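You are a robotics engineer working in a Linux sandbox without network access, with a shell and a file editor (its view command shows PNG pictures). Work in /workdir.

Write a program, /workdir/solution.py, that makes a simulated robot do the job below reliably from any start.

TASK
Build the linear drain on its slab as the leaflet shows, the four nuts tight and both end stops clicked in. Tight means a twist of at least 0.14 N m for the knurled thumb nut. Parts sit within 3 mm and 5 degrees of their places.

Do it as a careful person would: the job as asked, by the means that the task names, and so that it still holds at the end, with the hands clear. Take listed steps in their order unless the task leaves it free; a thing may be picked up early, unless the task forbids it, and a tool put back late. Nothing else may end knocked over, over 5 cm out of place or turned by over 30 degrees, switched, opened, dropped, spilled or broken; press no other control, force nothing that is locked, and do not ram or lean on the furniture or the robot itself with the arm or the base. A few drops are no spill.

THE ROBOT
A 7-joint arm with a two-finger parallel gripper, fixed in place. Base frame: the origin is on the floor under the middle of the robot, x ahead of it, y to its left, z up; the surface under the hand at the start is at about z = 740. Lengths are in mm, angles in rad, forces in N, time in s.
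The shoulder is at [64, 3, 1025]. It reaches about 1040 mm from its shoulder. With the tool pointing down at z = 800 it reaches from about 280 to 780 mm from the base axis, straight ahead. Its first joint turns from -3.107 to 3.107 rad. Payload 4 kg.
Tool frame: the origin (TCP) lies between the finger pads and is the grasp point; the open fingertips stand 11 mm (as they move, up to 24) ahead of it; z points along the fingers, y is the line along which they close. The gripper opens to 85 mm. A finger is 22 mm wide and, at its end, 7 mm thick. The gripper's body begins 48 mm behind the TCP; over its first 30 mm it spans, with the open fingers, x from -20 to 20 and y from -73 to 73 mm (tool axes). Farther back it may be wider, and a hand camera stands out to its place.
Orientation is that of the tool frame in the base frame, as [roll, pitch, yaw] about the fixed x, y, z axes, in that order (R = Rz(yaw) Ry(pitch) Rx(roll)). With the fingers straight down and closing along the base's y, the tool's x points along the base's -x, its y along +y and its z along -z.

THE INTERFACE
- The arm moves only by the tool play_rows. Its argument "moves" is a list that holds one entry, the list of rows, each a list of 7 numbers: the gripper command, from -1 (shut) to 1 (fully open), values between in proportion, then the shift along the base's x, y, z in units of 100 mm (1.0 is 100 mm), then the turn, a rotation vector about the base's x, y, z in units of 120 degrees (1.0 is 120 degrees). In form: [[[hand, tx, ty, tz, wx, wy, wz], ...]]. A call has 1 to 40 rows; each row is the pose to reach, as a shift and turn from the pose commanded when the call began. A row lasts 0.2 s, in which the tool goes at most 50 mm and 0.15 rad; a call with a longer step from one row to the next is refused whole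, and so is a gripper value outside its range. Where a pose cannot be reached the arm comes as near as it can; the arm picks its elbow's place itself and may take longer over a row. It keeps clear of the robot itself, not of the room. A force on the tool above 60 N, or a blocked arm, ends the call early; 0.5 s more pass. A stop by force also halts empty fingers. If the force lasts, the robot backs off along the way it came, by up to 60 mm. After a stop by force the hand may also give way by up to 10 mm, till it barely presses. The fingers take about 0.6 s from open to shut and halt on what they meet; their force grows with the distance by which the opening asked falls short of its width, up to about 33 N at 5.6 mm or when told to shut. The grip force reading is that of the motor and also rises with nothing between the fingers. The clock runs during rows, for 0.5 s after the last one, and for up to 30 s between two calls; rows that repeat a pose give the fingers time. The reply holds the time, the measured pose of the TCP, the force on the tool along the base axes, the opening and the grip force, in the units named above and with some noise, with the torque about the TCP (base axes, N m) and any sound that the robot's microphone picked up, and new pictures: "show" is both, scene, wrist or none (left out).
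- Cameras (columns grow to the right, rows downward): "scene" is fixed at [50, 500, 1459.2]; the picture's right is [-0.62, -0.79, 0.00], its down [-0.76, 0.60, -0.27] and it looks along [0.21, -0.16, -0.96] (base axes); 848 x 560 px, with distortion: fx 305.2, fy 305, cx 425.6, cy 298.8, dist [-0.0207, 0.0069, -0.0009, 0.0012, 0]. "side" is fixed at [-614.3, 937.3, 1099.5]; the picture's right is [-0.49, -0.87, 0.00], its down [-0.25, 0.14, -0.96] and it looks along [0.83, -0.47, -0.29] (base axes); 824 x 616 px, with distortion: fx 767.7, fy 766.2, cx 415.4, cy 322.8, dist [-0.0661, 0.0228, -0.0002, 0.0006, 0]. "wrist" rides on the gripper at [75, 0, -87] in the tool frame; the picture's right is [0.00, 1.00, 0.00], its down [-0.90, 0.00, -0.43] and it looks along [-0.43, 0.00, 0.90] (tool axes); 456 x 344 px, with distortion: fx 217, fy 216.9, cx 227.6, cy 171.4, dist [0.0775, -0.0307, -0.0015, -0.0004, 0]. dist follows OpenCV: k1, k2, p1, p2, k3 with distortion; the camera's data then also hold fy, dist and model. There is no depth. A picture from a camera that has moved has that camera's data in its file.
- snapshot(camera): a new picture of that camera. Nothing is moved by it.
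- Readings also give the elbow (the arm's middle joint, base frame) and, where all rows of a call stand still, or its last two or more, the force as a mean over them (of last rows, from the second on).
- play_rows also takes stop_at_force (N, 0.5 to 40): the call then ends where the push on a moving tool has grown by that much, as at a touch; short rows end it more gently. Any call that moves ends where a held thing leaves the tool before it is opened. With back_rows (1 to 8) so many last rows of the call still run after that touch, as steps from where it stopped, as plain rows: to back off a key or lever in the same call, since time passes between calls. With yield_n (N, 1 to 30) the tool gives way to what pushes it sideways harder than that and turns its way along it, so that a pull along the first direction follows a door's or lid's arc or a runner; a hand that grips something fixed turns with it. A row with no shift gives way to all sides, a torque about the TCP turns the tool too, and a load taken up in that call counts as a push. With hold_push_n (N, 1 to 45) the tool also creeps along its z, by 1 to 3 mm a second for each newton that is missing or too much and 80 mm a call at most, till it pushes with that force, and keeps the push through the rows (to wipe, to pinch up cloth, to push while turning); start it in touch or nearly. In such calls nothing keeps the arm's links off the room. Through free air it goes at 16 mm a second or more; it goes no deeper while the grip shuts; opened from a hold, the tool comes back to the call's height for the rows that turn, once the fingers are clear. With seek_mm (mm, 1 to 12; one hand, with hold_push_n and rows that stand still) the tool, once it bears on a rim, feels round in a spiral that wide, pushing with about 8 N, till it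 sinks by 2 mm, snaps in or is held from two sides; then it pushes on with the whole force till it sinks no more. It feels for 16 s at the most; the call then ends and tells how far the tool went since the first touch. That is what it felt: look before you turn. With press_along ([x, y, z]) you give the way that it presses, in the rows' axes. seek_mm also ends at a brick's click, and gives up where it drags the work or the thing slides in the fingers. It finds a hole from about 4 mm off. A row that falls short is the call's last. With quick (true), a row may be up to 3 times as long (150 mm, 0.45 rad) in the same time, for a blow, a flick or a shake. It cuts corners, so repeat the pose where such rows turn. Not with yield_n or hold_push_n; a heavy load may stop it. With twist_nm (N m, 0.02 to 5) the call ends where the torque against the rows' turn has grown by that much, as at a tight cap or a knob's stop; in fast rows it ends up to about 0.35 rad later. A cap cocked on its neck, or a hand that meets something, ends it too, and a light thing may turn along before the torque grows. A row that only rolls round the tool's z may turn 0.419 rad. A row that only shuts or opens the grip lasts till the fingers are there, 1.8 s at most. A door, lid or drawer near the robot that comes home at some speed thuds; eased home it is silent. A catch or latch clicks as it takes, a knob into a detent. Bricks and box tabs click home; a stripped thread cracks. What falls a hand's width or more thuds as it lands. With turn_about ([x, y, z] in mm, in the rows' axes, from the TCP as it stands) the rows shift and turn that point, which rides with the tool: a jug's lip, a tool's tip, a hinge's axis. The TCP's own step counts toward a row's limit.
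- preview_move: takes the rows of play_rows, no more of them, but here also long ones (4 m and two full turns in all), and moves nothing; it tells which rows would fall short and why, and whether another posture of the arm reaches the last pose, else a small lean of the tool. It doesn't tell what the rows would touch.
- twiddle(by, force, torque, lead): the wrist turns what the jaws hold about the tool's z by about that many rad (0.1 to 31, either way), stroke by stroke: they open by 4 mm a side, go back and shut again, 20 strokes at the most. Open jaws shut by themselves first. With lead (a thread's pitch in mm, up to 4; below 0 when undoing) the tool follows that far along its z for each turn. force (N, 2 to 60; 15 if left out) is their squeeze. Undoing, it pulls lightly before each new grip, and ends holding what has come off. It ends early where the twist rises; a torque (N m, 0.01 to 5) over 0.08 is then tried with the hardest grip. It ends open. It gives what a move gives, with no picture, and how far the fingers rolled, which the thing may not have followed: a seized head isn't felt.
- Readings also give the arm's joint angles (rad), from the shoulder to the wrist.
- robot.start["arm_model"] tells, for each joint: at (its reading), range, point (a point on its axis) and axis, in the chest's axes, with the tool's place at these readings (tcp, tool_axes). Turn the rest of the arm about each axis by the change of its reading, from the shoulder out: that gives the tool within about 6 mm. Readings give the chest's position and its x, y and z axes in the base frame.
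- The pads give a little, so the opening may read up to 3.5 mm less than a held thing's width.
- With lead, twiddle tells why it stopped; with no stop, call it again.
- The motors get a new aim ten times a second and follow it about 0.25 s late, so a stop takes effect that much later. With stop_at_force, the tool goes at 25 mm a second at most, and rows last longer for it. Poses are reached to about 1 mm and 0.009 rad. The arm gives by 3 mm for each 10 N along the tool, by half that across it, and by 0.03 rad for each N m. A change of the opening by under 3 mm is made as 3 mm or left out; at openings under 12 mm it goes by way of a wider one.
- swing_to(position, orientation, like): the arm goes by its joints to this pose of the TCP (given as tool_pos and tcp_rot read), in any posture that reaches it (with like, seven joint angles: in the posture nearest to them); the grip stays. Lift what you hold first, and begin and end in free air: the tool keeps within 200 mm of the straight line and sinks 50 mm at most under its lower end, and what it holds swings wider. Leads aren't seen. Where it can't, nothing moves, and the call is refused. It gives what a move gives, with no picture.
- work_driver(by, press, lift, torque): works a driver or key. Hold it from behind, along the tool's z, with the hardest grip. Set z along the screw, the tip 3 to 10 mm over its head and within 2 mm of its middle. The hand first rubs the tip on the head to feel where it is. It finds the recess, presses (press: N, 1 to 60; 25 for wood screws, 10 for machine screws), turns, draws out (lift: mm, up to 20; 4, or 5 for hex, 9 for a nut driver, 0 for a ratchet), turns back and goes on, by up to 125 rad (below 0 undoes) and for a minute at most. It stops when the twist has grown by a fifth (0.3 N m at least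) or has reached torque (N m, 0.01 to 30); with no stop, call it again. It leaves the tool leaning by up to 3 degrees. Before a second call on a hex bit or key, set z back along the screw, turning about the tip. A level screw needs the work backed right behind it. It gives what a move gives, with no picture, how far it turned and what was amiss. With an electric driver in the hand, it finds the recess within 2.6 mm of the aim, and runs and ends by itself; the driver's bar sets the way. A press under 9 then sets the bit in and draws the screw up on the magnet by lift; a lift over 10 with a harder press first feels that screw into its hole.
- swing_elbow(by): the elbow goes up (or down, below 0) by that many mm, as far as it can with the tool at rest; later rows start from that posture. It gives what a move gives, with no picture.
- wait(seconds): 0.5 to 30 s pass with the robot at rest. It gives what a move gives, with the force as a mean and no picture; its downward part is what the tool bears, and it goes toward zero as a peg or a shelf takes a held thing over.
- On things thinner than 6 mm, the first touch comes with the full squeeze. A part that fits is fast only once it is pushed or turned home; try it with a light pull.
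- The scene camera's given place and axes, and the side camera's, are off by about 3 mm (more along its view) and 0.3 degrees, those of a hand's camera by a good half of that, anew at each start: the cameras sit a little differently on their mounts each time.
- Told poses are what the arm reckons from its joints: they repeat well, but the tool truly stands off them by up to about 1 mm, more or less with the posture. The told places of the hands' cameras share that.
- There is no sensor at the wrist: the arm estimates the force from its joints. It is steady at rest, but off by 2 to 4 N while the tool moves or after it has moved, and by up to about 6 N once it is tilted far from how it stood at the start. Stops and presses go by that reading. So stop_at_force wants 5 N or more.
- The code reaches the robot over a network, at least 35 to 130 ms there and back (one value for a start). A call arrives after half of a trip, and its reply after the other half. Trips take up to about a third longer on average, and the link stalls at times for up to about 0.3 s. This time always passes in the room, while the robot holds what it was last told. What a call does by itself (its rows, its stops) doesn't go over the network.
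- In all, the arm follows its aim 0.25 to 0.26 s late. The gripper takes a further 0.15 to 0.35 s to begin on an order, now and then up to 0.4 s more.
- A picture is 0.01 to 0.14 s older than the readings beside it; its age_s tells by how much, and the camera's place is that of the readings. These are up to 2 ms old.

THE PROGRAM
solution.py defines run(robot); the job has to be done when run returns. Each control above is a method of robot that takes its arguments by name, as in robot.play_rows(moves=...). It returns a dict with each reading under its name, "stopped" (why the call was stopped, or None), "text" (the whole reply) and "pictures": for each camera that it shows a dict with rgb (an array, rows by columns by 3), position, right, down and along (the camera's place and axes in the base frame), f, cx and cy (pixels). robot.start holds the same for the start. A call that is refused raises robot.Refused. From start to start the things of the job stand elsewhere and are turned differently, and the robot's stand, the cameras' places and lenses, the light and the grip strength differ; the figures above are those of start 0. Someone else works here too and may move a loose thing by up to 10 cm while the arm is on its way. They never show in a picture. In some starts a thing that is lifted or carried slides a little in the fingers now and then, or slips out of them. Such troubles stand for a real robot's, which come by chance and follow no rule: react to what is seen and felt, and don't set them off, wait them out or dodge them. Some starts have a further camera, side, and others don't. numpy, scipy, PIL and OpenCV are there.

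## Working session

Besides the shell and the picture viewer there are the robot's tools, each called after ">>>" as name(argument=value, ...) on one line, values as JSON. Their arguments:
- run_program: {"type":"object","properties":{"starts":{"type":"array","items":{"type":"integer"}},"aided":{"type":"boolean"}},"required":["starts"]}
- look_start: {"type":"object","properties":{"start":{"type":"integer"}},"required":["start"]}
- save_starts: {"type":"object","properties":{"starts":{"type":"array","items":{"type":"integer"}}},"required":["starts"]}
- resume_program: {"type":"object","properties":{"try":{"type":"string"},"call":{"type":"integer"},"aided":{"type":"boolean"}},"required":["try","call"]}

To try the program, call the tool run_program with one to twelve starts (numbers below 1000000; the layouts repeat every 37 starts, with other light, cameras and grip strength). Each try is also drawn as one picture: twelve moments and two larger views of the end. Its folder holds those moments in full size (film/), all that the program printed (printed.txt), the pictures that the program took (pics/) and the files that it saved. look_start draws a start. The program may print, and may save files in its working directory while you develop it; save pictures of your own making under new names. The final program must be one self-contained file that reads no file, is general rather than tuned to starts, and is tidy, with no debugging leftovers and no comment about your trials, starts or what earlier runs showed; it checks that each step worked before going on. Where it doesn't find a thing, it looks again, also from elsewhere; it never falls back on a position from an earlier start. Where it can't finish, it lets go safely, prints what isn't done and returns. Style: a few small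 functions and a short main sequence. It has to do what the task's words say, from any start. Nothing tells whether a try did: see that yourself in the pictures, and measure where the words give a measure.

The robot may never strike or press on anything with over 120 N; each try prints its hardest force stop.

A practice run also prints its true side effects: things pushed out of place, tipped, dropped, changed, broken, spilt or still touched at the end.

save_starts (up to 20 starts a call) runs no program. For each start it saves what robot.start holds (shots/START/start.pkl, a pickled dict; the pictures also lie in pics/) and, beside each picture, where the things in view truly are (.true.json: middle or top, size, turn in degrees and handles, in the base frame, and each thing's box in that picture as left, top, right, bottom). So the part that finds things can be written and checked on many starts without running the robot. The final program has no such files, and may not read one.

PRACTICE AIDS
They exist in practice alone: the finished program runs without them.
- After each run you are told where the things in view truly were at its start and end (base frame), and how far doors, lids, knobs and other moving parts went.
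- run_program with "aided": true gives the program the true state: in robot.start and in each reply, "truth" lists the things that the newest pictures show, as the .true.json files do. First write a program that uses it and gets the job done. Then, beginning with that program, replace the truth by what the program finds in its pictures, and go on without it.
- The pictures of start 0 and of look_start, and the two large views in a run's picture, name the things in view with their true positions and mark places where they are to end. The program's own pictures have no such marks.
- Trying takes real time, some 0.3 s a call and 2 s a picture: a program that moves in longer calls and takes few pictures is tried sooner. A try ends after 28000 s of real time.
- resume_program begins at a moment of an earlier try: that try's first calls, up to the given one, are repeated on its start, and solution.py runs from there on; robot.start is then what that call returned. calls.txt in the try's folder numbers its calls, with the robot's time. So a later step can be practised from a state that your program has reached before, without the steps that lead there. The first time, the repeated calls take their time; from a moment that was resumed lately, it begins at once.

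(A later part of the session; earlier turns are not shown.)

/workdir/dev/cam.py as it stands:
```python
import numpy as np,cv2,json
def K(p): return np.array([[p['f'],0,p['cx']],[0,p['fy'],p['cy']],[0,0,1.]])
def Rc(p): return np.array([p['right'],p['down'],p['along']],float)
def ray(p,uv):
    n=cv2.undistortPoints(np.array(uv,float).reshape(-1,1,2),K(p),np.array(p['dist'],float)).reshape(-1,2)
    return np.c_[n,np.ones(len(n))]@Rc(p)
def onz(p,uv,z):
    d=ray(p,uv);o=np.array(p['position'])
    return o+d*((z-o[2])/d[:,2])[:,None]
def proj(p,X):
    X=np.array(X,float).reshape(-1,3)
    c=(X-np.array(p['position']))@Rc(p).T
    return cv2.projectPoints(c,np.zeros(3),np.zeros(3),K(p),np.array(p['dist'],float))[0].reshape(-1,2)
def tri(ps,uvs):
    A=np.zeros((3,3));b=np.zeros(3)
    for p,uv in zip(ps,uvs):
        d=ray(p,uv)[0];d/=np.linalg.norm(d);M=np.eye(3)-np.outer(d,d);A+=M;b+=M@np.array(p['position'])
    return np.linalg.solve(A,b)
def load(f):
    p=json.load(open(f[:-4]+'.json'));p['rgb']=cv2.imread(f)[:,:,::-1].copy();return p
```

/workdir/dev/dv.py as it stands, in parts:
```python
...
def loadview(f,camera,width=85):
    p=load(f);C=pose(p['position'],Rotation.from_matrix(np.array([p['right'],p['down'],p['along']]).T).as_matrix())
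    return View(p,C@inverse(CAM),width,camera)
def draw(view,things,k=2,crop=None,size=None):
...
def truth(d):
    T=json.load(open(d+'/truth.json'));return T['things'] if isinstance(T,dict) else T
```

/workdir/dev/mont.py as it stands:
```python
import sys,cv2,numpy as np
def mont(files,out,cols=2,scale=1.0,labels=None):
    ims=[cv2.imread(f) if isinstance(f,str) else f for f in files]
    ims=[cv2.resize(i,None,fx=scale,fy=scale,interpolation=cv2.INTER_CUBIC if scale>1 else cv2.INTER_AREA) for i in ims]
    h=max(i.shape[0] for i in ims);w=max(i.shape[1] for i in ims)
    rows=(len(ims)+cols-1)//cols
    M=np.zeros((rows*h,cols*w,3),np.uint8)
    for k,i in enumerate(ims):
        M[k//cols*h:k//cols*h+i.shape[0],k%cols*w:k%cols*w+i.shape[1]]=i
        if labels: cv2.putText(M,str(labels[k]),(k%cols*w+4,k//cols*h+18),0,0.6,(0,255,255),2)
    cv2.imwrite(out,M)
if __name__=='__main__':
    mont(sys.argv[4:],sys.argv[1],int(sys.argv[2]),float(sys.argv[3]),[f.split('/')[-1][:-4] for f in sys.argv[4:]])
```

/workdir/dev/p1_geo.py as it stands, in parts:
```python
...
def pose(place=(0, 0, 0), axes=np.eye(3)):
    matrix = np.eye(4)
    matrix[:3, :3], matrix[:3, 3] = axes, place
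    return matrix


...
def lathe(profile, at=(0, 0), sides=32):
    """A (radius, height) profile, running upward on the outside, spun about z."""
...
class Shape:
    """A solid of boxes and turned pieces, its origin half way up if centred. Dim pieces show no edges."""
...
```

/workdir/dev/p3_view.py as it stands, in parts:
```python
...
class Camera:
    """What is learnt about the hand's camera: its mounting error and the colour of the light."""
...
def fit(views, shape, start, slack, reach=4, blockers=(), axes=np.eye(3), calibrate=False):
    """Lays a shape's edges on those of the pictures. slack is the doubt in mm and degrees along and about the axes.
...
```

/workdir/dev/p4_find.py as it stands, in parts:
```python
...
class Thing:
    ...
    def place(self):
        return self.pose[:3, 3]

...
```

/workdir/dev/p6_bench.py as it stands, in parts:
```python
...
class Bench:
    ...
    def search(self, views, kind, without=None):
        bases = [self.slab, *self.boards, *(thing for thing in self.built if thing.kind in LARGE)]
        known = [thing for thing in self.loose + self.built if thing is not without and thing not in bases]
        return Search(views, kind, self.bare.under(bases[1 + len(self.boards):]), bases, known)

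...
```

```bash
cd /workdir/runs/014_start0; cat > /workdir/dev/lg.sh <<'E'
#!/bin/bash
# compact log: lg.sh folder from to [all]
awk -v a=$2 -v b=$3 '{ if (match($0,/^ #[0-9]+/)) n=substr($0,3,RLENGTH-2)+0; if (n>=a && n<=b) print }' /workdir/runs/$1/log.txt | sed -E 's/play_rows //; s/ q \[[^]]*\]//; s/mean force: \[[^]]*\]//; s/([0-9]\.[0-9])0 /\1 /g' | { if [ -z "$4" ]; then grep -v "'show': 'wrist'"; else cat; fi; } | cut -c1-${W:-330}
E
chmod +x /workdir/dev/lg.sh; /workdir/dev/lg.sh 014_start0 0 33 | grep -v '^ #'; /workdir/dev/lg.sh 014_start0 33 65;  /workdir/dev/lg.sh 014_start0 66 115 | grep -v '^ #';/workdir/dev/lg.sh 014_start0 116 140
```

```text
found slab [226. 484.97 756.] 0.36 <slab [185.3 522.8 755.9] z[-0. 0. 1.] x134.9 s1.10>
slab <slab [185.2 522.6 759.1] z[-0. -0. 1.] x-44.8 s1.10> [-0.69 -0.05 -4.02 -1.08 3.99 -3.55] [162.43 158.69 149.38]
found board [392.25 292.58 750.] 0.33 <board [405.1 289.4 745.3] z[0. 0. 1.] x45.2 s0.87>
found board [-21.75 729.58 750.] 0.21 <board [-51.2 718.3 744.8] z[-0. 0. 1.] x43.4 s0.86>
found channel [-18.75 808.18 768.] 0.28 <channel [-78.4 746.7 781.3] z[-0. 0. 1.] x43.4 s1.04>
found carrier [-63.15 596.18 760.5] 0.46 <carrier [2.2 657.5 752.8] z[0. -0. 1.] x43.3 s0.93>
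found sleeve [283.25 207.58 768.] 0.49 <sleeve [283.1 207.6 766.6] z[-0. -0. 1.] x-4.0 s0.97>
found sleeve [304.25 169.08 768.] 0.48 <sleeve [305.9 169.4 766.6] z[-0. 0. 1.] x0.9 s0.95>
found sleeve [227.25 232.08 756.] 0.48 <sleeve [232.5 235.7 767.5] z[-0. 0. 1.] x-3.2 s0.91>
found sleeve [367.25 109.58 768.] 0.47 <sleeve [369. 112.3 766.5] z[-0. 0. 1.] x-2.9 s0.93>
found sieve [436.05 214.78 768.] 0.51 <sieve [435.9 215.2 766.8] z[0. 0. 1.] x30.0 s0.95>
found bridge [461.75 305.58 768.] 0.48 <bridge [452.1 297.7 766.] z[0. 0. 1.] x135.2 s0.85>
found bridge [510.75 232.08 756.] 0.45 <bridge [521.8 233.6 760.4] z[0.28 -0. 0.96] x90.5 s0.90>
found strip [544.05 304.18 762.] 0.49 <strip [550.9 298.7 757.5] z[0. 0. 1.] x142.5 s1.03>
found strip [481.65 366.58 762.] 0.5 <strip [488.9 374.2 757.5] z[-0. 0. 1.] x44.9 s1.01>
found strip [427.05 417.28 762.] 0.51 <strip [435.8 427.1 757.3] z[-0.01 0. 1.] x44.9 s0.97>
found trap [383.97 267.7 768.] 0.52 <trap [382.6 267.8 765.2] z[0. -0. 1.] x66.3 s0.93>
found seal [296.05 350.84 755.] 0.31 <seal [312.8 329.4 762.4] z[-0. 0. 1.] x-94.4 s0.89>
found end stop [223.75 165.58 756.] 0.44 <end stop [225.1 151.8 745.7] z[0.69 0.71 -0.16] x-108.1 s0.58>
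found end stop [241.25 151.58 756.] 0.39 <end stop [225. 151.9 745.7] z[0.69 0.71 -0.16] x-109.2 s0.58>
found end stop [143.25 242.58 756.] 0.37 <end stop [128.7 247.5 744.4] z[0.64 0.66 -0.38] x-159.5 s0.57>
found end stop [374.25 379.08 768.] 0.37 <end stop [372.8 376.2 769.2] z[0. 0. 1.] x135.1 s0.96>
found end stop [412.75 337.08 768.] 0.38 <end stop [412.5 337.3 768.7] z[0. -0. 1.] x135.3 s0.81>
found nut [276.25 281.08 768.] 0.44 <nut [277.1 281.2 765.] z[-0. -0. 1.] x-3.6 s0.91>
found nut [206.25 179.58 756.] 0.42 <nut [202. 186.6 755.9] z[0.49 0.01 0.87] x-3.3 s0.47>
found nut [164.25 221.58 756.] 0.41 <nut [163.1 225. 755.7] z[0.08 -0.33 0.94] x-87.4 s0.40>
found nut [328.75 235.58 768.] 0.41 <nut [334.9 235.2 762.2] z[-0.99 -0.15 -0.] x98.3 s0.83>
found nut [356.75 200.58 768.] 0.39 <nut [356.5 202.4 764.5] z[-0. 0. 1.] x-32.8 s0.88>
found nut [174.75 211.08 756.] 0.37 <nut [178.6 209.4 755.7] z[0.33 -0.26 0.9] x-32.7 s0.40>
found nut [195.75 186.58 756.] 0.35 <nut [202. 186.5 755.7] z[0.49 0.01 0.87] x0.1 s0.47>
found nut [405.75 144.58 768.] 0.35 <nut [410.7 145.9 762.8] z[-0.72 -0.7 -0.] x-45.9 s0.76>
[<channel [-78.4 746.7 781.3] z[-0. 0. 1.] x43.4 s1.04>, <carrier [2.2 657.5 752.8] z[0. -0. 1.] x43.3 s0.93>, <sleeve [283.1 207.6 766.6] z[-0. -0. 1.] x-4.0 s0.97>, <sleeve [305.9 169.4 766.6] z[-0. 0. 1.] x0.9 s0.95>, <sleeve [232.5 235.7 767.5] z[-0. 0. 1.] x-3.2 s0.91>, <sleeve [369. 112.3 766.5] z[-0. 0. 1.] x-2.9 s0.93>, 
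STATE 31 built 0 loose 20 cpu 22
refit <trap [381.7 269.7 769.1] z[0. -0. 1.] x67.7 s0.96> [-0.94 1.96 3.88 0. 0. 1.43]
refit <seal [313. 329.7 764.8] z[0. 0. 1.] x-93.4 s0.84> [0.25 0.33 2.4 -0. 0. 0.94]
refit <nut [278.8 283. 770.4] z[0. 0. 1.] x-2.6 s0.93> [1.76 1.79 5.36 -0. 0. 0.93]
refit <nut [335.8 235.6 762.5] z[-0.98 -0.18 -0.] x100.5 s0.78> [0.83 0.38 0.28 -1.17 -0.19 2.14]
building <seal [313. 329.7 764.8] z[0. 0. 1.] x-93.4 s0.84> 0.01 69 69 56.55 75.21
refit <trap [381.7 269.7 769.1] z[0. -0. 1.] x67.7 s0.96> [-0.94 1.96 3.88 0. 0. 1.43]
refit <seal [313. 329.7 764.8] z[0. 0. 1.] x-93.4 s0.84> [0.25 0.33 2.4 -0. 0. 0.94]
refit <nut [278.8 283. 770.4] z[0. 0. 1.] x-2.6 s0.93> [1.76 1.79 5.36 -0. 0. 0.93]
refit <nut [335.8 235.6 762.5] z[-0.98 -0.18 -0.] x100.5 s0.78> [0.83 0.38 0.28 -1.17 -0.19 2.14]
building <seal [313. 329.7 764.8] z[0. 0. 1.] x-93.4 s0.84> 0.01 69 69 56.55 75.21
 #34 t99.8 [312.7 329.8 805.9] F [-2.1 2.5 1.1] w 85.2 g 0.1 
refit <seal [313.4 330.1 764.3] z[0. -0. 1.] x-93.3 s0.83> [0.41 0.42 -0.54 0. 0. 0.17]
refit <seal [313.3 329.8 763.7] z[-0. -0. 1.] x-92.7 s0.87> [-0.17 -0.36 -0.55 0. -0. 0.62]
 #36 t102.3 [313.3 329.9 804.3] F [-2.4 2.5 0.8] w 69.1 g 0.1  
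 #37 {'stop_at_force': 8} t104.1 [313.3 330. 787.] F [-2.4 3.1 1.] w 69.1 g 0.0 
 #38 t106.3 [313.7 330. 786.5] F [-1.8 2.9 0.1] w 52.1 g 0.6  
 #39 t107.7 [313.4 329.8 804.1] F [-1.2 3.1 0.4] w 51.5 g 0.7 
 #40 t110.7 [185.2 523.1 822.] F [-0.8 2.3 0.4] w 51.1 g 0.1 
held seal [2.02 0.01 -0.09 0.03 -2.1 0.] 0.18 True
host [-0.01 -0.15 -0.14 -0.04 -0.03 0.01] 0.67 978.10
 #42 t112.4 [184.3 520.2 819.1] F [-2.3 0.6 1.7] w 51.1 g 0.0 
 #43 {'stop_at_force': 6} t115.1 [184.7 520.1 802.8] F [-2.1 -0.5 6.] w 51.5 g 0.1 
lowered [0.2 0.02 2.23]
 #44 {'hold_push_n': 25, 'seek_mm': 4, 'press_along': [0, 0, -1]} t131.9 [186.2 519.7 802.7] F [-0.2 2.2 9.2] w 51.5 g 1.5  | the tool went since the first touch: [1.6, -0.6, -0.1] 
pushed [1.7 -0.38 2.13]
 #45 t134.3 [186.5 519.4 803.1] F [-1.4 0.5 0.3] w 69.1 g 0.0  
 #46 t135.8 [185.3 516.6 827.5] F [-1.9 1.1 1.3] w 69.1 g 0.0 
 #47 t138.4 [172.1 470.7 825.6] F [-1.5 1.7 1.5] w 85.2 g 0.1  
inspected seal [-0.07 -1.09 5.24 -1.24 -0.22 0.05] 0.36
STATE 48 built 1 loose 19 cpu 23
 #49 t142.6 [255.8 181.7 845.7] F [-1.9 1.3 -0.2] w 85.2 g 0.0  
refit <sleeve [283.9 208.1 768.] z[-0. 0. 1.] x-3.5 s0.77> [0.77 0.46 1.38 -0. 0. 0.56]
refit <sleeve [305.7 170.2 767.] z[0. 0. 1.] x1.0 s0.76> [-0.21 0.81 0.35 0. 0. 0.04]
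refit <sleeve [233.1 235.9 768.5] z[-0. 0. 1.] x-4.8 s0.81> [0.64 0.2 1.06 -0. 0. -1.59]
refit <nut [278.5 279.6 771.9] z[-0. 0. 1.] x-3.7 s0.92> [-0.33 -3.39 1.58 -0. -0. -1.05]
refit <nut [334.7 235.4 764.9] z[-0.99 -0.14 0.] x98.3 s0.78> [-1.1 -0.17 2.41 6.01 0.99 -2.18]
refit <nut [355. 203.7 771.5] z[-0. 0. 1.] x-33.9 s0.92> [-1.47 1.33 7.03 -0. -0. -1.12]
building <sleeve [283.9 208.1 768.] z[-0. 0. 1.] x-3.5 s0.77> 0.12 31 31 41.53 60.21
 #51 t145.8 [283.6 207.8 813.4] F [-1.9 1.4 0.5] w 85.2 g 0.0  
refit <sleeve [283.6 208.5 768.6] z[-0. -0. 1.] x-3.6 s0.81> [-0.26 0.41 0.55 0. -0. -0.16]
refit <sleeve [283.7 208.5 768.6] z[-0. -0. 1.] x-4.2 s0.85> [0.02 -0.01 0.09 0. -0. -0.57]
 #53 t148.3 [284.5 208.5 814.5] F [-2.3 1.2 0.1] w 31.6 g 0.1  
 #54 {'stop_at_force': 8} t150.0 [283.5 208.3 794.3] F [-1.3 1.2 0.] w 31.6 g 0.1 
 #55 t151.6 [283.5 208.4 794.3] F [-1.4 1.3 0.2] w 16.7 g 32.8  
 #56 t152.9 [283.6 208.4 814.2] F [-2.8 1.2 0.8] w 16.7 g 32.8 
 #57 t156.3 [284.9 502.6 856.2] F [-2.4 0.7 0.4] w 16.7 g 33.1 
held sleeve [-0.08 0.09 -0.45 -0.04 0.01 -0.] 0.36 True
host [-0.41 -0.68 -0.51 -0.05 -0.03 -0.01] 0.76 1077.48
 #59 t158.0 [285. 502.7 851.9] F [-2. 0.9 1.] w 16.7 g 33.3 
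 #60 {'stop_at_force': 6} t164.3 [285.3 503. 802.3] F [-1.9 2.6 2.3] w 16.7 g 32.9 stopped in row 28: the force on the tool changed by as much as was asked; the commanded pose now lies on the row's line, as far along as the tool got STOP stopped in row 28: the force on the tool changed by as much as was asked; the commanded pose
lowered [0.55 0.96 2.27]
 #61 {'hold_push_n': 10, 'seek_mm': 4, 'press_along': [0, 0, -1]} t181.4 [284.8 504.3 802.1] F [0.3 -5.1 8.3] w 16.7 g 32.8  | the tool went since the first touch: [-0.5, 1.1, -0.1] 
pushed [0.05 2.26 2.07]
 #62 t183.2 [285.1 504.3 802.2] F [-1.7 1.1 1.3] w 30.7 g 0.0  
 #63 t184.7 [281.2 507.7 830.1] F [-1.3 1.7 0.2] w 30.7 g 0.0 
 #64 t186.9 [263.5 453.3 823.6] F [-1.4 1.4 2.1] w 85.2 g 0.1 
inspected sleeve [0.28 -0.87 0.37 -1.03 -0.34 -0.] 0.42
STATE 65 built 2 loose 18 cpu 24
refit <sleeve [306.2 169.1 768.2] z[0. 0. 1.] x0.4 s0.86> [0.47 -1.12 1.21 -0. 0. -0.55]
refit <sleeve [368.9 112.3 767.4] z[-0. 0. 1.] x-2.7 s0.77> [-0.11 -0.04 0.86 -0. 0. 0.21]
refit <nut [356.6 201.2 772.8] z[-0.16 0.18 0.97] x-33.3 s0.43> [1.59 -2.52 1.29 -10.44 -9.07 0.13]
refit <nut [409.6 145.9 762.9] z[-0.72 -0.69 0.] x133.9 s0.79> [-1.07 -0.03 0.1 1.08 1.04 -0.29]
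found nut [351.39 206.79 768.] 0.42 <nut [357.4 199.7 770.6] z[-0. 0. 1.] x1.4 s0.90>
building <sleeve [368.9 112.3 767.4] z[-0. 0. 1.] x-2.7 s0.77> 0.02 31 31 27.34 75.21
refit <sleeve [370.1 113. 770.3] z[-0. -0. 1.] x-2.8 s0.84> [1.25 0.71 2.91 0. -0. -0.15]
refit <sleeve [369.1 112.4 768.1] z[-0. -0. 1.] x-2.9 s0.84> [-0.99 -0.56 -2.2 -0. -0. -0.11]
held sleeve [0.02 0.15 -0.13 -0.02 0.27 -0.] 0.36 True
host [-0.38 -0.24 0.02 0.03 -0.02 -0.09] 0.75 713.64
lowered [-0.06 0.28 1.24]
inspected sleeve [-0.4 -0.98 0.09 -0.82 0.7 -0.] 0.38
STATE 81 built 3 loose 17 cpu 26
refit <sleeve [306.3 170. 768.8] z[-0. 0. 1.] x0.1 s0.76> [0.17 0.92 0.63 0. -0. -0.29]
refit <sleeve [234.1 234.9 770.7] z[-0. 0. 1.] x-5.9 s0.87> [0.96 -0.98 2.15 0. -0. -1.12]
refit <nut [355.6 202.1 772.] z[0. 0. 1.] x1.5 s0.90> [-1.83 2.38 1.44 0. 0. 0.18]
building <sleeve [306.3 170. 768.8] z[-0. 0. 1.] x0.1 s0.76> 0.16 31 31 30.12 75.21
refit <sleeve [307. 170.5 770.1] z[-0. 0. 1.] x-1.0 s0.81> [0.73 0.48 1.3 0. -0. -1.08]
refit <sleeve [306.4 170.1 768.6] z[-0. -0. 1.] x-2.7 s0.83> [-0.68 -0.38 -1.51 0. -0. -1.77]
held sleeve [-0.24 0.12 -0.22 -0.01 -0.14 0.] 0.4 True
host [0.35 -0.41 -0.2 -0.03 -0.04 -0.05] 0.76 968.64
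lowered [-0.16 1.11 1.73]
pushed [-0.66 1.51 1.63]
inspected sleeve [0.39 -0.42 0.01 0.01 -0.3 -0.] 0.35
STATE 98 built 4 loose 16 cpu 26
refit <sleeve [233. 237.7 774.2] z[0. -0. 1.] x-6.4 s0.85> [-1.1 2.78 3.5 0. 0. -0.55]
refit <nut [276.1 281.2 773.] z[0. 0. 1.] x-3.4 s0.87> [-2.41 1.68 1.09 0. 0. 0.29]
refit <nut [333.9 236.2 765.3] z[-0.99 -0.15 0.] x98.6 s0.80> [-0.78 0.8 0.32 1.7 0.25 0.32]
building <sleeve [233. 237.7 774.2] z[0. -0. 1.] x-6.4 s0.85> 0.11 31 31 53.57 90.21
refit <sleeve [234.7 239.4 774.6] z[-0. -0. 1.] x-7.5 s0.80> [1.69 1.65 0.45 0. -0. -1.07]
refit <sleeve [232.9 237.5 770.9] z[0. 0. 1.] x-6.7 s0.81> [-1.76 -1.89 -3.77 -0. 0. 0.84]
held sleeve [0.18 0.09 -0.25 -0.02 -0.92 0.] 0.53 True
host [0.1 0.07 0.18 -0.02 -0.03 -0.03] 0.78 677.77
lowered [-0.76 1.5 4.36]
pushed [-1.26 3.1 4.16]
inspected sleeve [-0.45 0.31 0.21 0.84 0.27 0.] 0.42
STATE 115 built 5 loose 15 cpu 27
 #116 t316.6 [-68.2 692.8 954.7] F [-2.4 2. 1.5] w 85.2 g 0.1  
refit <channel [-79.4 747.7 779.3] z[0.03 -0.03 1.] x43.4 s0.99> [-0.95 0.93 -2.05 1.63 1.64 -0.05]
refit <carrier [3.6 659.7 754.5] z[0.03 -0.03 1.] x43.2 s1.02> [1.45 2.18 1.66 1.66 1.62 -0.11]
building <channel [-79.4 747.7 779.3] z[0.03 -0.03 1.] x43.4 s0.99> 1.22 72 72 42.35 135.25
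 #118 t321.6 [-83.3 741.2 833.2] F [-2.1 2.2 1.3] w 85.2 g 0.2  
refit <channel [-77.6 748.1 779.3] z[0. -0. 1.] x43.4 s0.96> [1.75 0.42 0.01 -1.63 -1.64 0.01]
refit <channel [-77.9 747.9 779.1] z[0. -0. 1.] x43.4 s1.01> [-0.3 -0.23 -0.16 0. 0. -0.02]
 #120 t324.3 [-84.3 742.3 833.4] F [-2.1 1.7 0.9] w 72.5 g 0.1  
 #121 {'stop_at_force': 8} t326.6 [-83.1 742.5 803.2] F [-1.6 1.8 1.3] w 72.5 g 0.0 
 #122 t328.2 [-83.4 742.6 803.7] F [-1.8 1.4 1.1] w 58.0 g 33.8  
 #123 t329.7 [-83.4 742.6 833.5] F [-1.9 3. -3.] w 58.0 g 33.1 
 #124 t335.7 [190.4 517.3 846.] F [-1.9 1.5 -3.4] w 58.0 g 32.3 
held channel [-0.81 -0.22 -1.02 -0.14 0.19 -0.11] 0.53 True
host [-0.04 -0.04 -0.39 0.02 0.02 -0.07] 0.79 372.00
 #126 t337.4 [189.9 518.5 842.2] F [-2.3 2.4 -3.2] w 58.0 g 33.0 
 #127 {'stop_at_force': 6} t340.4 [189.6 518.2 821.8] F [-4.4 3.8 -0.9] w 58.0 g 32.4 
lowered [-0.22 0.01 -0.43]
 #128 {'hold_push_n': 30, 'seek_mm': 4, 'press_along': [0, 0, -1]} t357.6 [187. 518.9 818.3] F [-1.8 5.3 4.1] w 58.0 g 32.9  | the tool went since the first touch: [-2.6, 0.7, -1.1] 
pushed [-2.82 0.71 -3.93]
 #129 t359.8 [187. 518.6 818.3] F [-3.2 3.1 1.3] w 72.5 g 0.0  
 #130 t361.3 [186.9 518.4 845.9] F [-3.6 2. 0.1] w 72.5 g 0.1 
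 #131 t365.4 [172.2 469.4 912.4] F [-2.8 1.9 1.9] w 85.2 g 0.1  
inspected channel [-1.22 -0.27 -0.05 0.01 -0.42 -0.03] 0.67
STATE 132 built 6 loose 14 cpu 28
```

View /workdir/runs/014_start0/film.png

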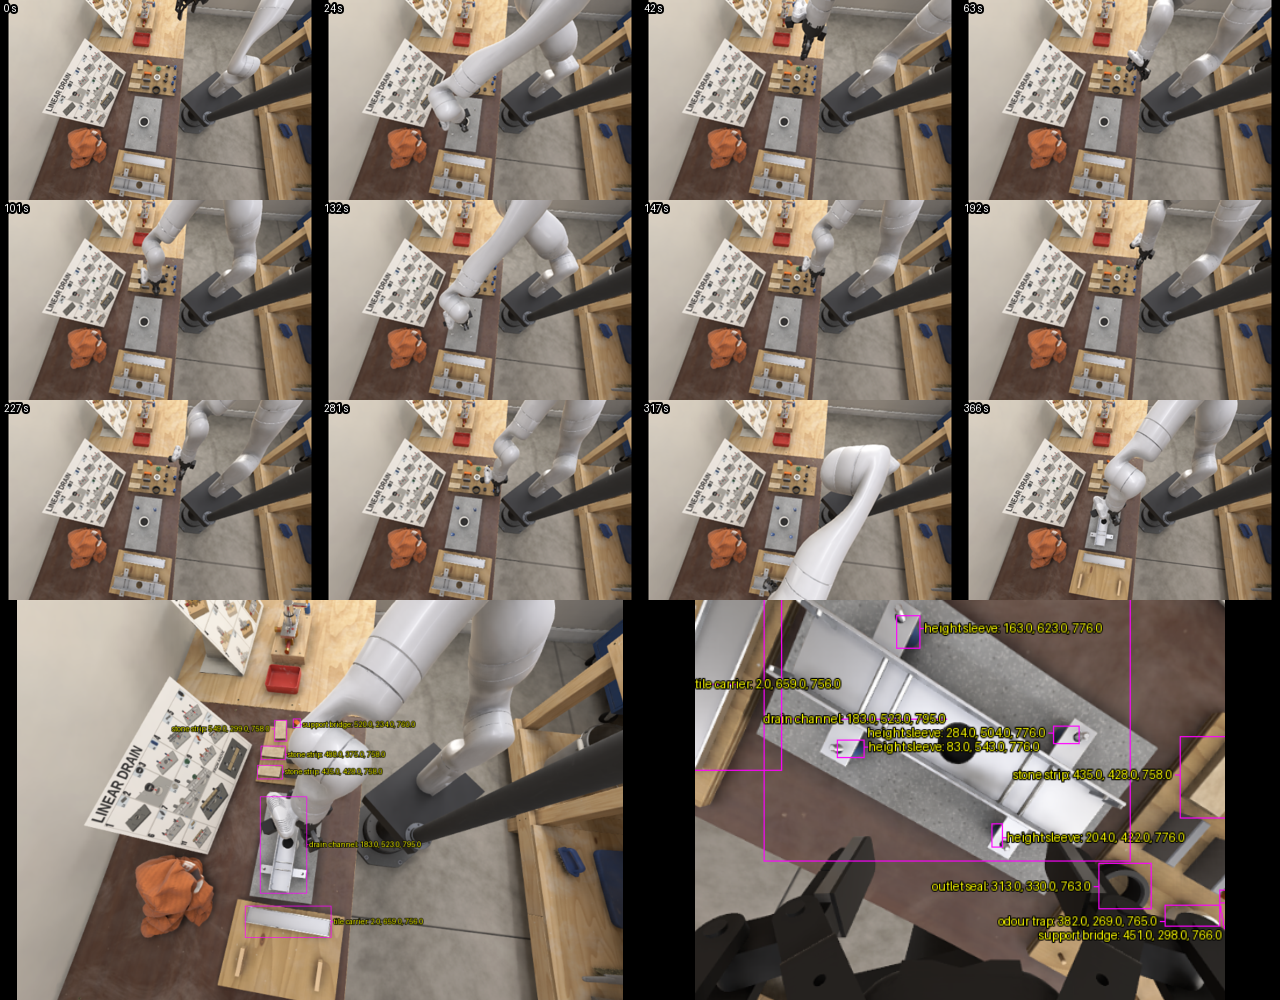

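```bash
cd /workdir/dev; cat measure.py | head -40; ls ../runs/014_start0/pics | grep png | tr '\n' ' '; head -5 ../runs/014_start0/calls.txt; sed -n 30,36p ../runs/014_start0/calls.txt | cut -c1-200
cat >> dv.py <<'E'
import pickle
def state(run,call=None):
    from p4_find import Thing
    f=sorted(glob.glob(f'/workdir/runs/{run}/state*.pkl'));f=f[-1] if call is None else f'/workdir/runs/{run}/state{call:04d}.pkl'
    S=pickle.load(open(f,'rb'));cam=Camera();cam.error=S['err'];cam.grey=S['grey']
    for k in('slab','boards','loose','built'): S[k]=[Thing(*x) for x in S[k]]
    S['slab']=S['slab'][0];S['cam']=cam;return S
def runviews(run,cam):
    """call number (log numbering) -> View"""
    L=[l for l in open(f'/workdir/runs/{run}/log.txt') if l.startswith(' #') and "'show'" in l]
    F=[f for f in sorted(glob.glob(f'/workdir/runs/{run}/pics/*_wrist.png'))]
    F=F[len(F)-len(L):]
    class Lazy(dict):
        def __getitem__(s,k):
            v=dict.__getitem__(s,k)
            if isinstance(v,tuple): v=loadview(v[0],cam,v[1]);s[k]=v
            return v
    return Lazy({int(l.split()[0][1:]):(f,float(re.search(r' w ([\d.]+)',l).group(1))) for l,f in zip(L,F)})
E
cat > t11.py <<'E'
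from dv import *
from p6_bench import *
S=state('014_start0',31);V=runviews('014_start0',S['cam']);print(list(V))
ims=[]
def one(kind,xy,calls):
    t=min((t for t in S['loose'] if t.kind==kind),key=lambda t:np.linalg.norm(t.place[:2]-xy))
    P=t.pose.copy();P[2,3]=751.1+t.shape.half[2]
    for c in calls:
        Q,b,l=fit([V[c]],t.shape,P,(2,2,.01,0,0,2),3);print(kind,c,Q[:3,3],round(b,2))
        ims.append(draw(V[c],[(t.shape,Q)],crop=t.shape.radius*1.25,size=330))
one('nut',(277,281),(33,50,100));one('sleeve',(283,208),(50,52));one('trap',(382,268),(33,));one('seal',(312,330),(33,35));one('sleeve',(232,236),(100,102));one('end stop',(372,376),(33,));one('bridge',(452,297),(33,))
mont(ims,'m1.png',4)
E
python3 t11.py
```

```text
import sys,glob,json; sys.path.insert(0,'/workdir/dev')
from p1_geo import *
from cam import load,proj
from scipy.optimize import least_squares
def rawproj(p,Xw,D):
    C=pose(p['position'],np.array([p['right'],p['down'],p['along']]).T)
    u,_,vt=np.linalg.svd(C[:3,:3]);C[:3,:3]=u@vt
    C=C@nudged(np.eye(4),D);c=apply(inverse(C),Xw);x,y=c[:,0]/c[:,2],c[:,1]/c[:,2];r=x*x+y*y;k1,k2,p1,p2,_=p['dist'];s=1+k1*r+k2*r*r
    return np.c_[p['f']*(x*s+2*p1*x*y+p2*(r+2*x*x))+p['cx'],p['fy']*(y*s+p1*(r+2*y*y)+2*p2*x*y)+p['cy']],C[:3,3]
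def fingermask(p):
    m=np.ones(p['rgb'].shape[:2],np.uint8)
    if m.shape[0]==344:
        poly=np.array([(0,270),(55,255),(100,235),(128,199),(157,199),(157,240),(135,290),(150,305),(228,305),(228,344),(0,344)])
        cv2.fillPoly(m,[poly,np.c_[455-poly[:,0],poly[:,1]]],0);m[300:]=0
    return m
def measure(make,par,T,pics,D=np.zeros(6),sig=None,Dsig=1e-6,reach=(5,4,3,2,1.5,1.5),fixT=(0,0,0,1,1,0),out=None,minstr=4):
    names=list(par);x=np.r_[[par[n] for n in names],np.zeros(6),D];n=len(names);x0=x.copy()
    sg=np.r_[[3 if sig is None else sig.get(k,3) for k in names],np.where(fixT,1e-6,[20,20,20,.2,.2,.2]),np.array([1.7,1.7,1.7,.003,.003,.003])*Dsig]
    base=Shape(make(**par),2.5)
    # sample points are linear in the parameters
    def pts(pp):
        A=np.concatenate([q for q,_ in make(**pp)]);return A
    V0=pts(par);dV=[pts({**par,k:par[k]+1})-V0 for k in names]
    own=[]
    off=0
    for points,faces in base.pieces:
        quads=points[np.array(faces)];normals=unit(np.cross(quads[:,2]-quads[:,0],quads[:,3]-quads[:,1]));sides={}
        for face,normal in zip(faces,normals):
            for a,b in zip(face,face[1:]+face[:1]): sides.setdefault((min(a,b),max(a,b)),[]).append(normal)
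        for (a,b),pair in sides.items():
            al=points[b]-points[a]
            if len(pair)==2 and pair[0]@pair[1]<.9999 and al@al>1e-6:
                c=max(1,round(np.linalg.norm(al)/2.5));own+=[(a+off,b+off,(k+.5)/c) for k in range(c)]
        off+=len(points)
    own=np.array(own);ia,ib,t=own[:,0].astype(int),own[:,1].astype(int),own[:,2:]
    dP=np.array([d[ia]*(1-t)+d[ib]*t for d in dV]).reshape(n,len(ia),3)
    def world(x): return apply(nudged(T,x[n:n+6]),base.points+np.tensordot(x[:n]-x0[:n],dP,1))
    for L in reach:
        obs=[];W=world(x);Tn=nudged(T,x[n:n+6])
        for p in pics:
000_scene.png 000_side.png 000_wrist.png 003_wrist.png 005_wrist.png 008_wrist.png 010_wrist.png 013_wrist.png 015_wrist.png 018_wrist.png 022_wrist.png 025_wrist.png 028_wrist.png 030_wrist.png 033_wrist.png 035_wrist.png 038_wrist.png 040_wrist.png 043_wrist.png 045_wrist.png 053_wrist.png 062_wrist.png 065_wrist.png 067_wrist.png 075_wrist.png 083_wrist.png 086_wrist.png 088_wrist.png 095_wrist.png 102_wrist.png 105_wrist.png 107_wrist.png 114_wrist.png 122_wrist.png 124_wrist.png 126_wrist.png 133_wrist.png 141_wrist.png 144_wrist.png 146_wrist.png 153_wrist.png 161_wrist.png 1 7.4 s swing_to
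2 8.2 s play_rows
3 10.8 s play_rows
4 11.5 s play_rows
5 15.1 s play_rows
30 73.2 s play_rows
31 73.9 s play_rows
32 95.2 s play_rows
33 96.0 s play_rows
34 99.8 s play_rows
35 100.5 s play_rows
36 102.3 s play_rows
[2, 4, 6, 8, 10, 12, 14, 17, 19, 21, 23, 25, 27, 29, 31, 33, 35, 41, 48, 50, 52, 58, 65, 67, 69, 75, 81, 83, 85, 91, 98, 100, 102, 108, 115, 117, 119, 125, 132]
nut 33 [278.06 281.72 765.1 ] 0.47
nut 50 [277.14 281.02 765.1 ] 0.42
nut 100 [277.03 281.75 765.1 ] 0.38
sleeve 50 [283.77 207.96 767.1 ] 0.46
sleeve 52 [283.08 207.99 767.1 ] 0.5
trap 33 [383.05 268.47 764.6 ] 0.5
seal 33 [313.47 329.41 762.1 ] 0.46
seal 35 [313.27 329.02 762.1 ] 0.42
sleeve 100 [232.5  236.74 767.1 ] 0.45
sleeve 102 [232.17 236.42 767.1 ] 0.45
end stop 33 [374.1  376.74 767.1 ] 0.48
bridge 33 [452.15 297.66 764.85] 0.0
```

View /workdir/dev/m1.png

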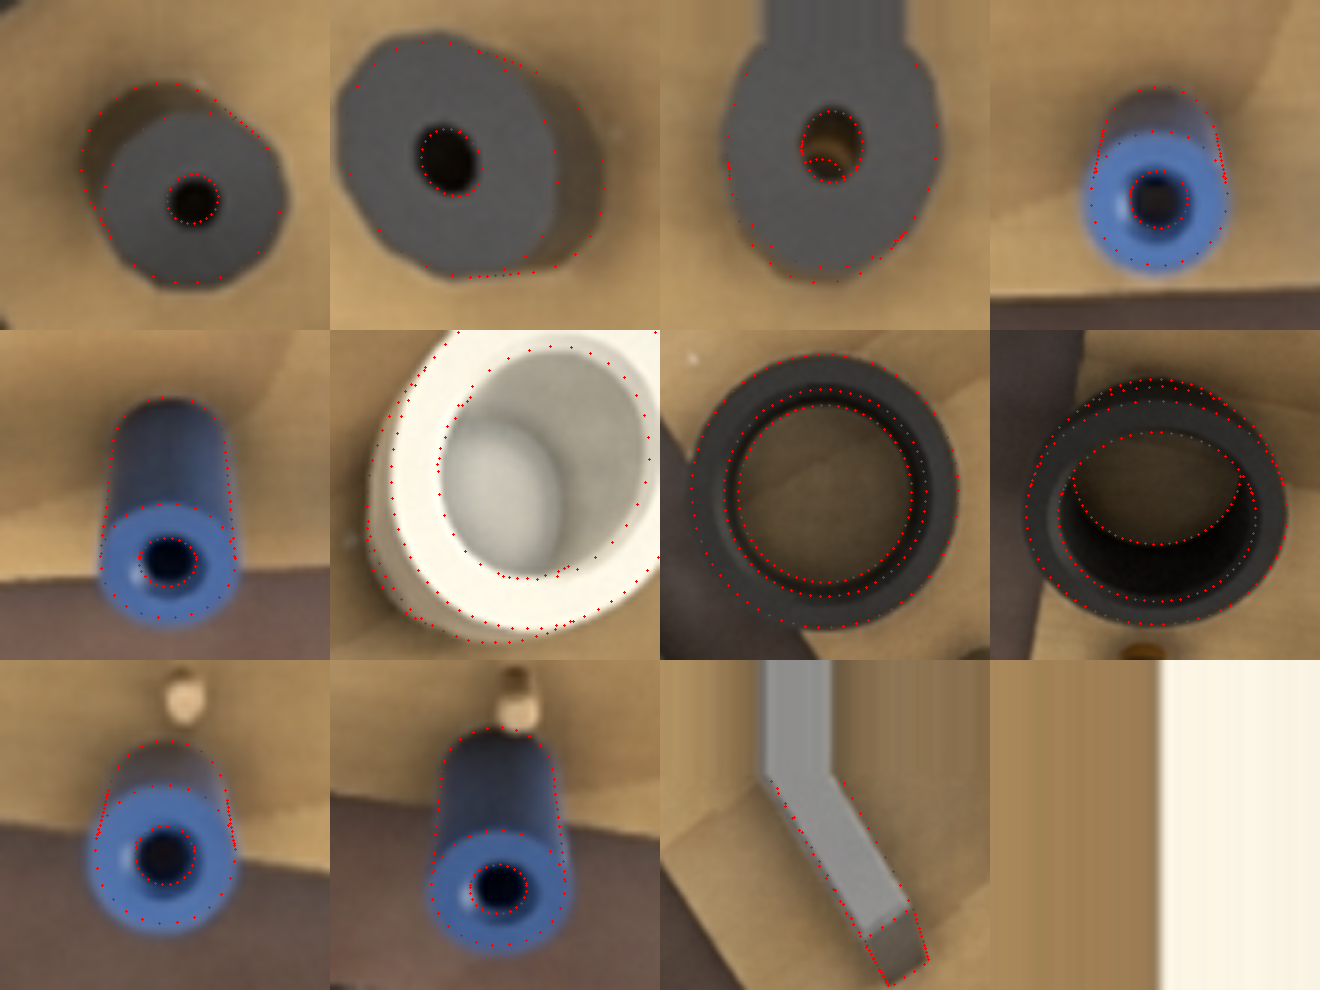

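```bash
cd /workdir/dev; cat > t11.py <<'E'
from dv import *
from p6_bench import *
S=state('014_start0',31);V=runviews('014_start0',S['cam'])
print({t['name']:t['size'] for t in truth('/workdir/runs/014_start0')})
def one(kind,shapes,cases):
  for name,sh in shapes:
    out=[]
    for xy,calls in cases:
        t=min((t for t in S['loose'] if t.kind==kind),key=lambda t:np.linalg.norm(t.place[:2]-xy))
        P=t.pose.copy();P[2,3]=751.1+sh.half[2]
        for c in calls:
            Q,b,l=fit([V[c]],sh,P,(4,4,4,0,0,2),3);out.append((Q[2,3]-P[2,3],b))
    out=np.array(out);print(kind,name,out[:,0],out[:,1].mean().round(2))
one('sleeve',[((r,c),Shape([lathe([(c,0),(r,0),(r,32),(c,32),(c,0)],sides=24)])) for r in (8.5,8.7,8.9) for c in (3.3,3.6,4.6)],[((283,208),(27,29,50,52)),((232,236),(23,100,102)),((369,112),(25,27,67,69))])
one('nut',[((r,c),Shape([lathe([(c,0),(7,0),(7,10),(r,10),(r,28),(c,28),(c,0)],sides=24)])) for r in (10.85,11.1,11.3) for c in (3.1,3.3)],[((277,281),(23,25,33,50,100)),((356,202),(25,27,50,67,83))])
one('trap',[((r,c),Shape([lathe([(0, 0), (15.8, 0), (16.5, 2), (16.5, 17), (r, 17), (r, 27), (c, 27), (14, 24), (14, 3)])],[lathe([(14, 3), (0, 3)])])) for r in (21.6,21.9) for c in (14,15,15.6)],[((382,268),(21,23,25,27,29,33))])
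one('seal',[((r,c),Shape([lathe([(20.4, 0), (24.3, 0), (24.3, 14), (r, 14), (r, 22), (c, 22), (20.4, 0)])])) for r in (27.7,28) for c in (21,21.5)],[((312,330),(21,23,25,33,35))])
E
python3 t11.py
```

```text
{'outlet seal': [55.0, 55.0, 22.0], 'height sleeve': [17.0, 17.0, 32.0], 'drain channel': [280.0, 136.0, 47.0], 'support bridge': [16.0, 51.0, 28.0], 'odour trap': [43.0, 43.0, 27.0], 'hair sieve': [38.0, 38.0, 30.0], 'tile carrier': [250.0, 46.0, 9.0], 'stone strip': [79.0, 39.0, 12.0], 'knurled thumb nut': [21.0, 21.0, 28.0]}
sleeve (8.5, 3.3) [ 0.08 -0.27  1.74 -0.74 -0.25  1.63 -0.94 -0.51  0.74  2.09  0.94] 0.53
sleeve (8.5, 3.6) [ 0.48 -0.03  1.76  0.22  0.05  0.95 -0.16  0.05  0.56  0.9   1.93] 0.51
sleeve (8.5, 4.6) [1.85 0.64 5.64 3.67 1.28 5.78 3.88 0.34 1.27 5.6  3.82] 0.55
sleeve (8.7, 3.3) [ 0.19 -0.44  3.12 -0.09  0.    2.77  2.   -0.45  0.67  2.29  1.81] 0.57
sleeve (8.7, 3.6) [ 0.26 -0.29  3.02  0.35  0.59  4.3   2.25  0.04  0.8   3.15  1.89] 0.57
sleeve (8.7, 4.6) [1.27 0.34 4.15 2.64 0.92 4.88 3.25 0.37 1.46 4.23 2.42] 0.58
sleeve (8.9, 3.3) [-0.14 -0.53  1.58  0.95  0.19  2.45  1.85 -0.24  0.22  1.47  0.57] 0.6
sleeve (8.9, 3.6) [-0.14 -0.45  1.6   1.13  0.31  2.58  1.91 -0.02  0.34  1.74  0.57] 0.59
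sleeve (8.9, 4.6) [ 0.21 -0.16  1.97  1.29  0.37  2.89  2.07  0.25  0.73  2.36  0.93] 0.6
nut (10.85, 3.1) [2.35 3.18 5.49 5.85 4.66 1.71 2.42 6.37 4.82 5.17] 0.62
nut (10.85, 3.3) [2.21 2.77 5.44 5.83 3.18 1.32 1.87 6.35 4.53 4.66] 0.59
nut (11.1, 3.1) [1.43 2.38 3.19 3.25 3.36 1.42 1.75 3.78 2.88 2.79] 0.66
nut (11.1, 3.3) [1.43 2.25 3.13 3.14 2.6  1.24 1.68 3.72 2.75 2.37] 0.64
nut (11.3, 3.1) [0.05 0.51 1.17 1.17 1.78 0.14 0.26 1.66 1.19 0.96] 0.67
nut (11.3, 3.3) [0.07 0.47 1.13 1.   1.19 0.14 0.23 1.48 0.99 0.47] 0.65
trap (21.6, 14) [2.22 6.09 5.37 5.66 5.17 4.36] 0.64
trap (21.6, 15) [3.94 4.53 5.57 5.26 5.18 4.4 ] 0.64
trap (21.6, 15.6) [3.51 4.23 5.39 5.12 5.05 4.36] 0.6
trap (21.9, 14) [2.19 3.95 3.24 3.52 2.88 2.64] 0.66
trap (21.9, 15) [3.07 2.76 3.36 3.22 2.99 2.71] 0.66
trap (21.9, 15.6) [2.4  2.54 3.14 2.92 2.72 2.83] 0.63
seal (27.7, 21) [2.32 2.36 2.68 2.7  2.17] 0.57
seal (27.7, 21.5) [2.34 2.87 2.73 2.84 2.2 ] 0.56
seal (28, 21) [0.7  0.3  0.9  1.11 1.1 ] 0.58
seal (28, 21.5) [0.76 0.69 0.64 1.29 1.04] 0.55
```

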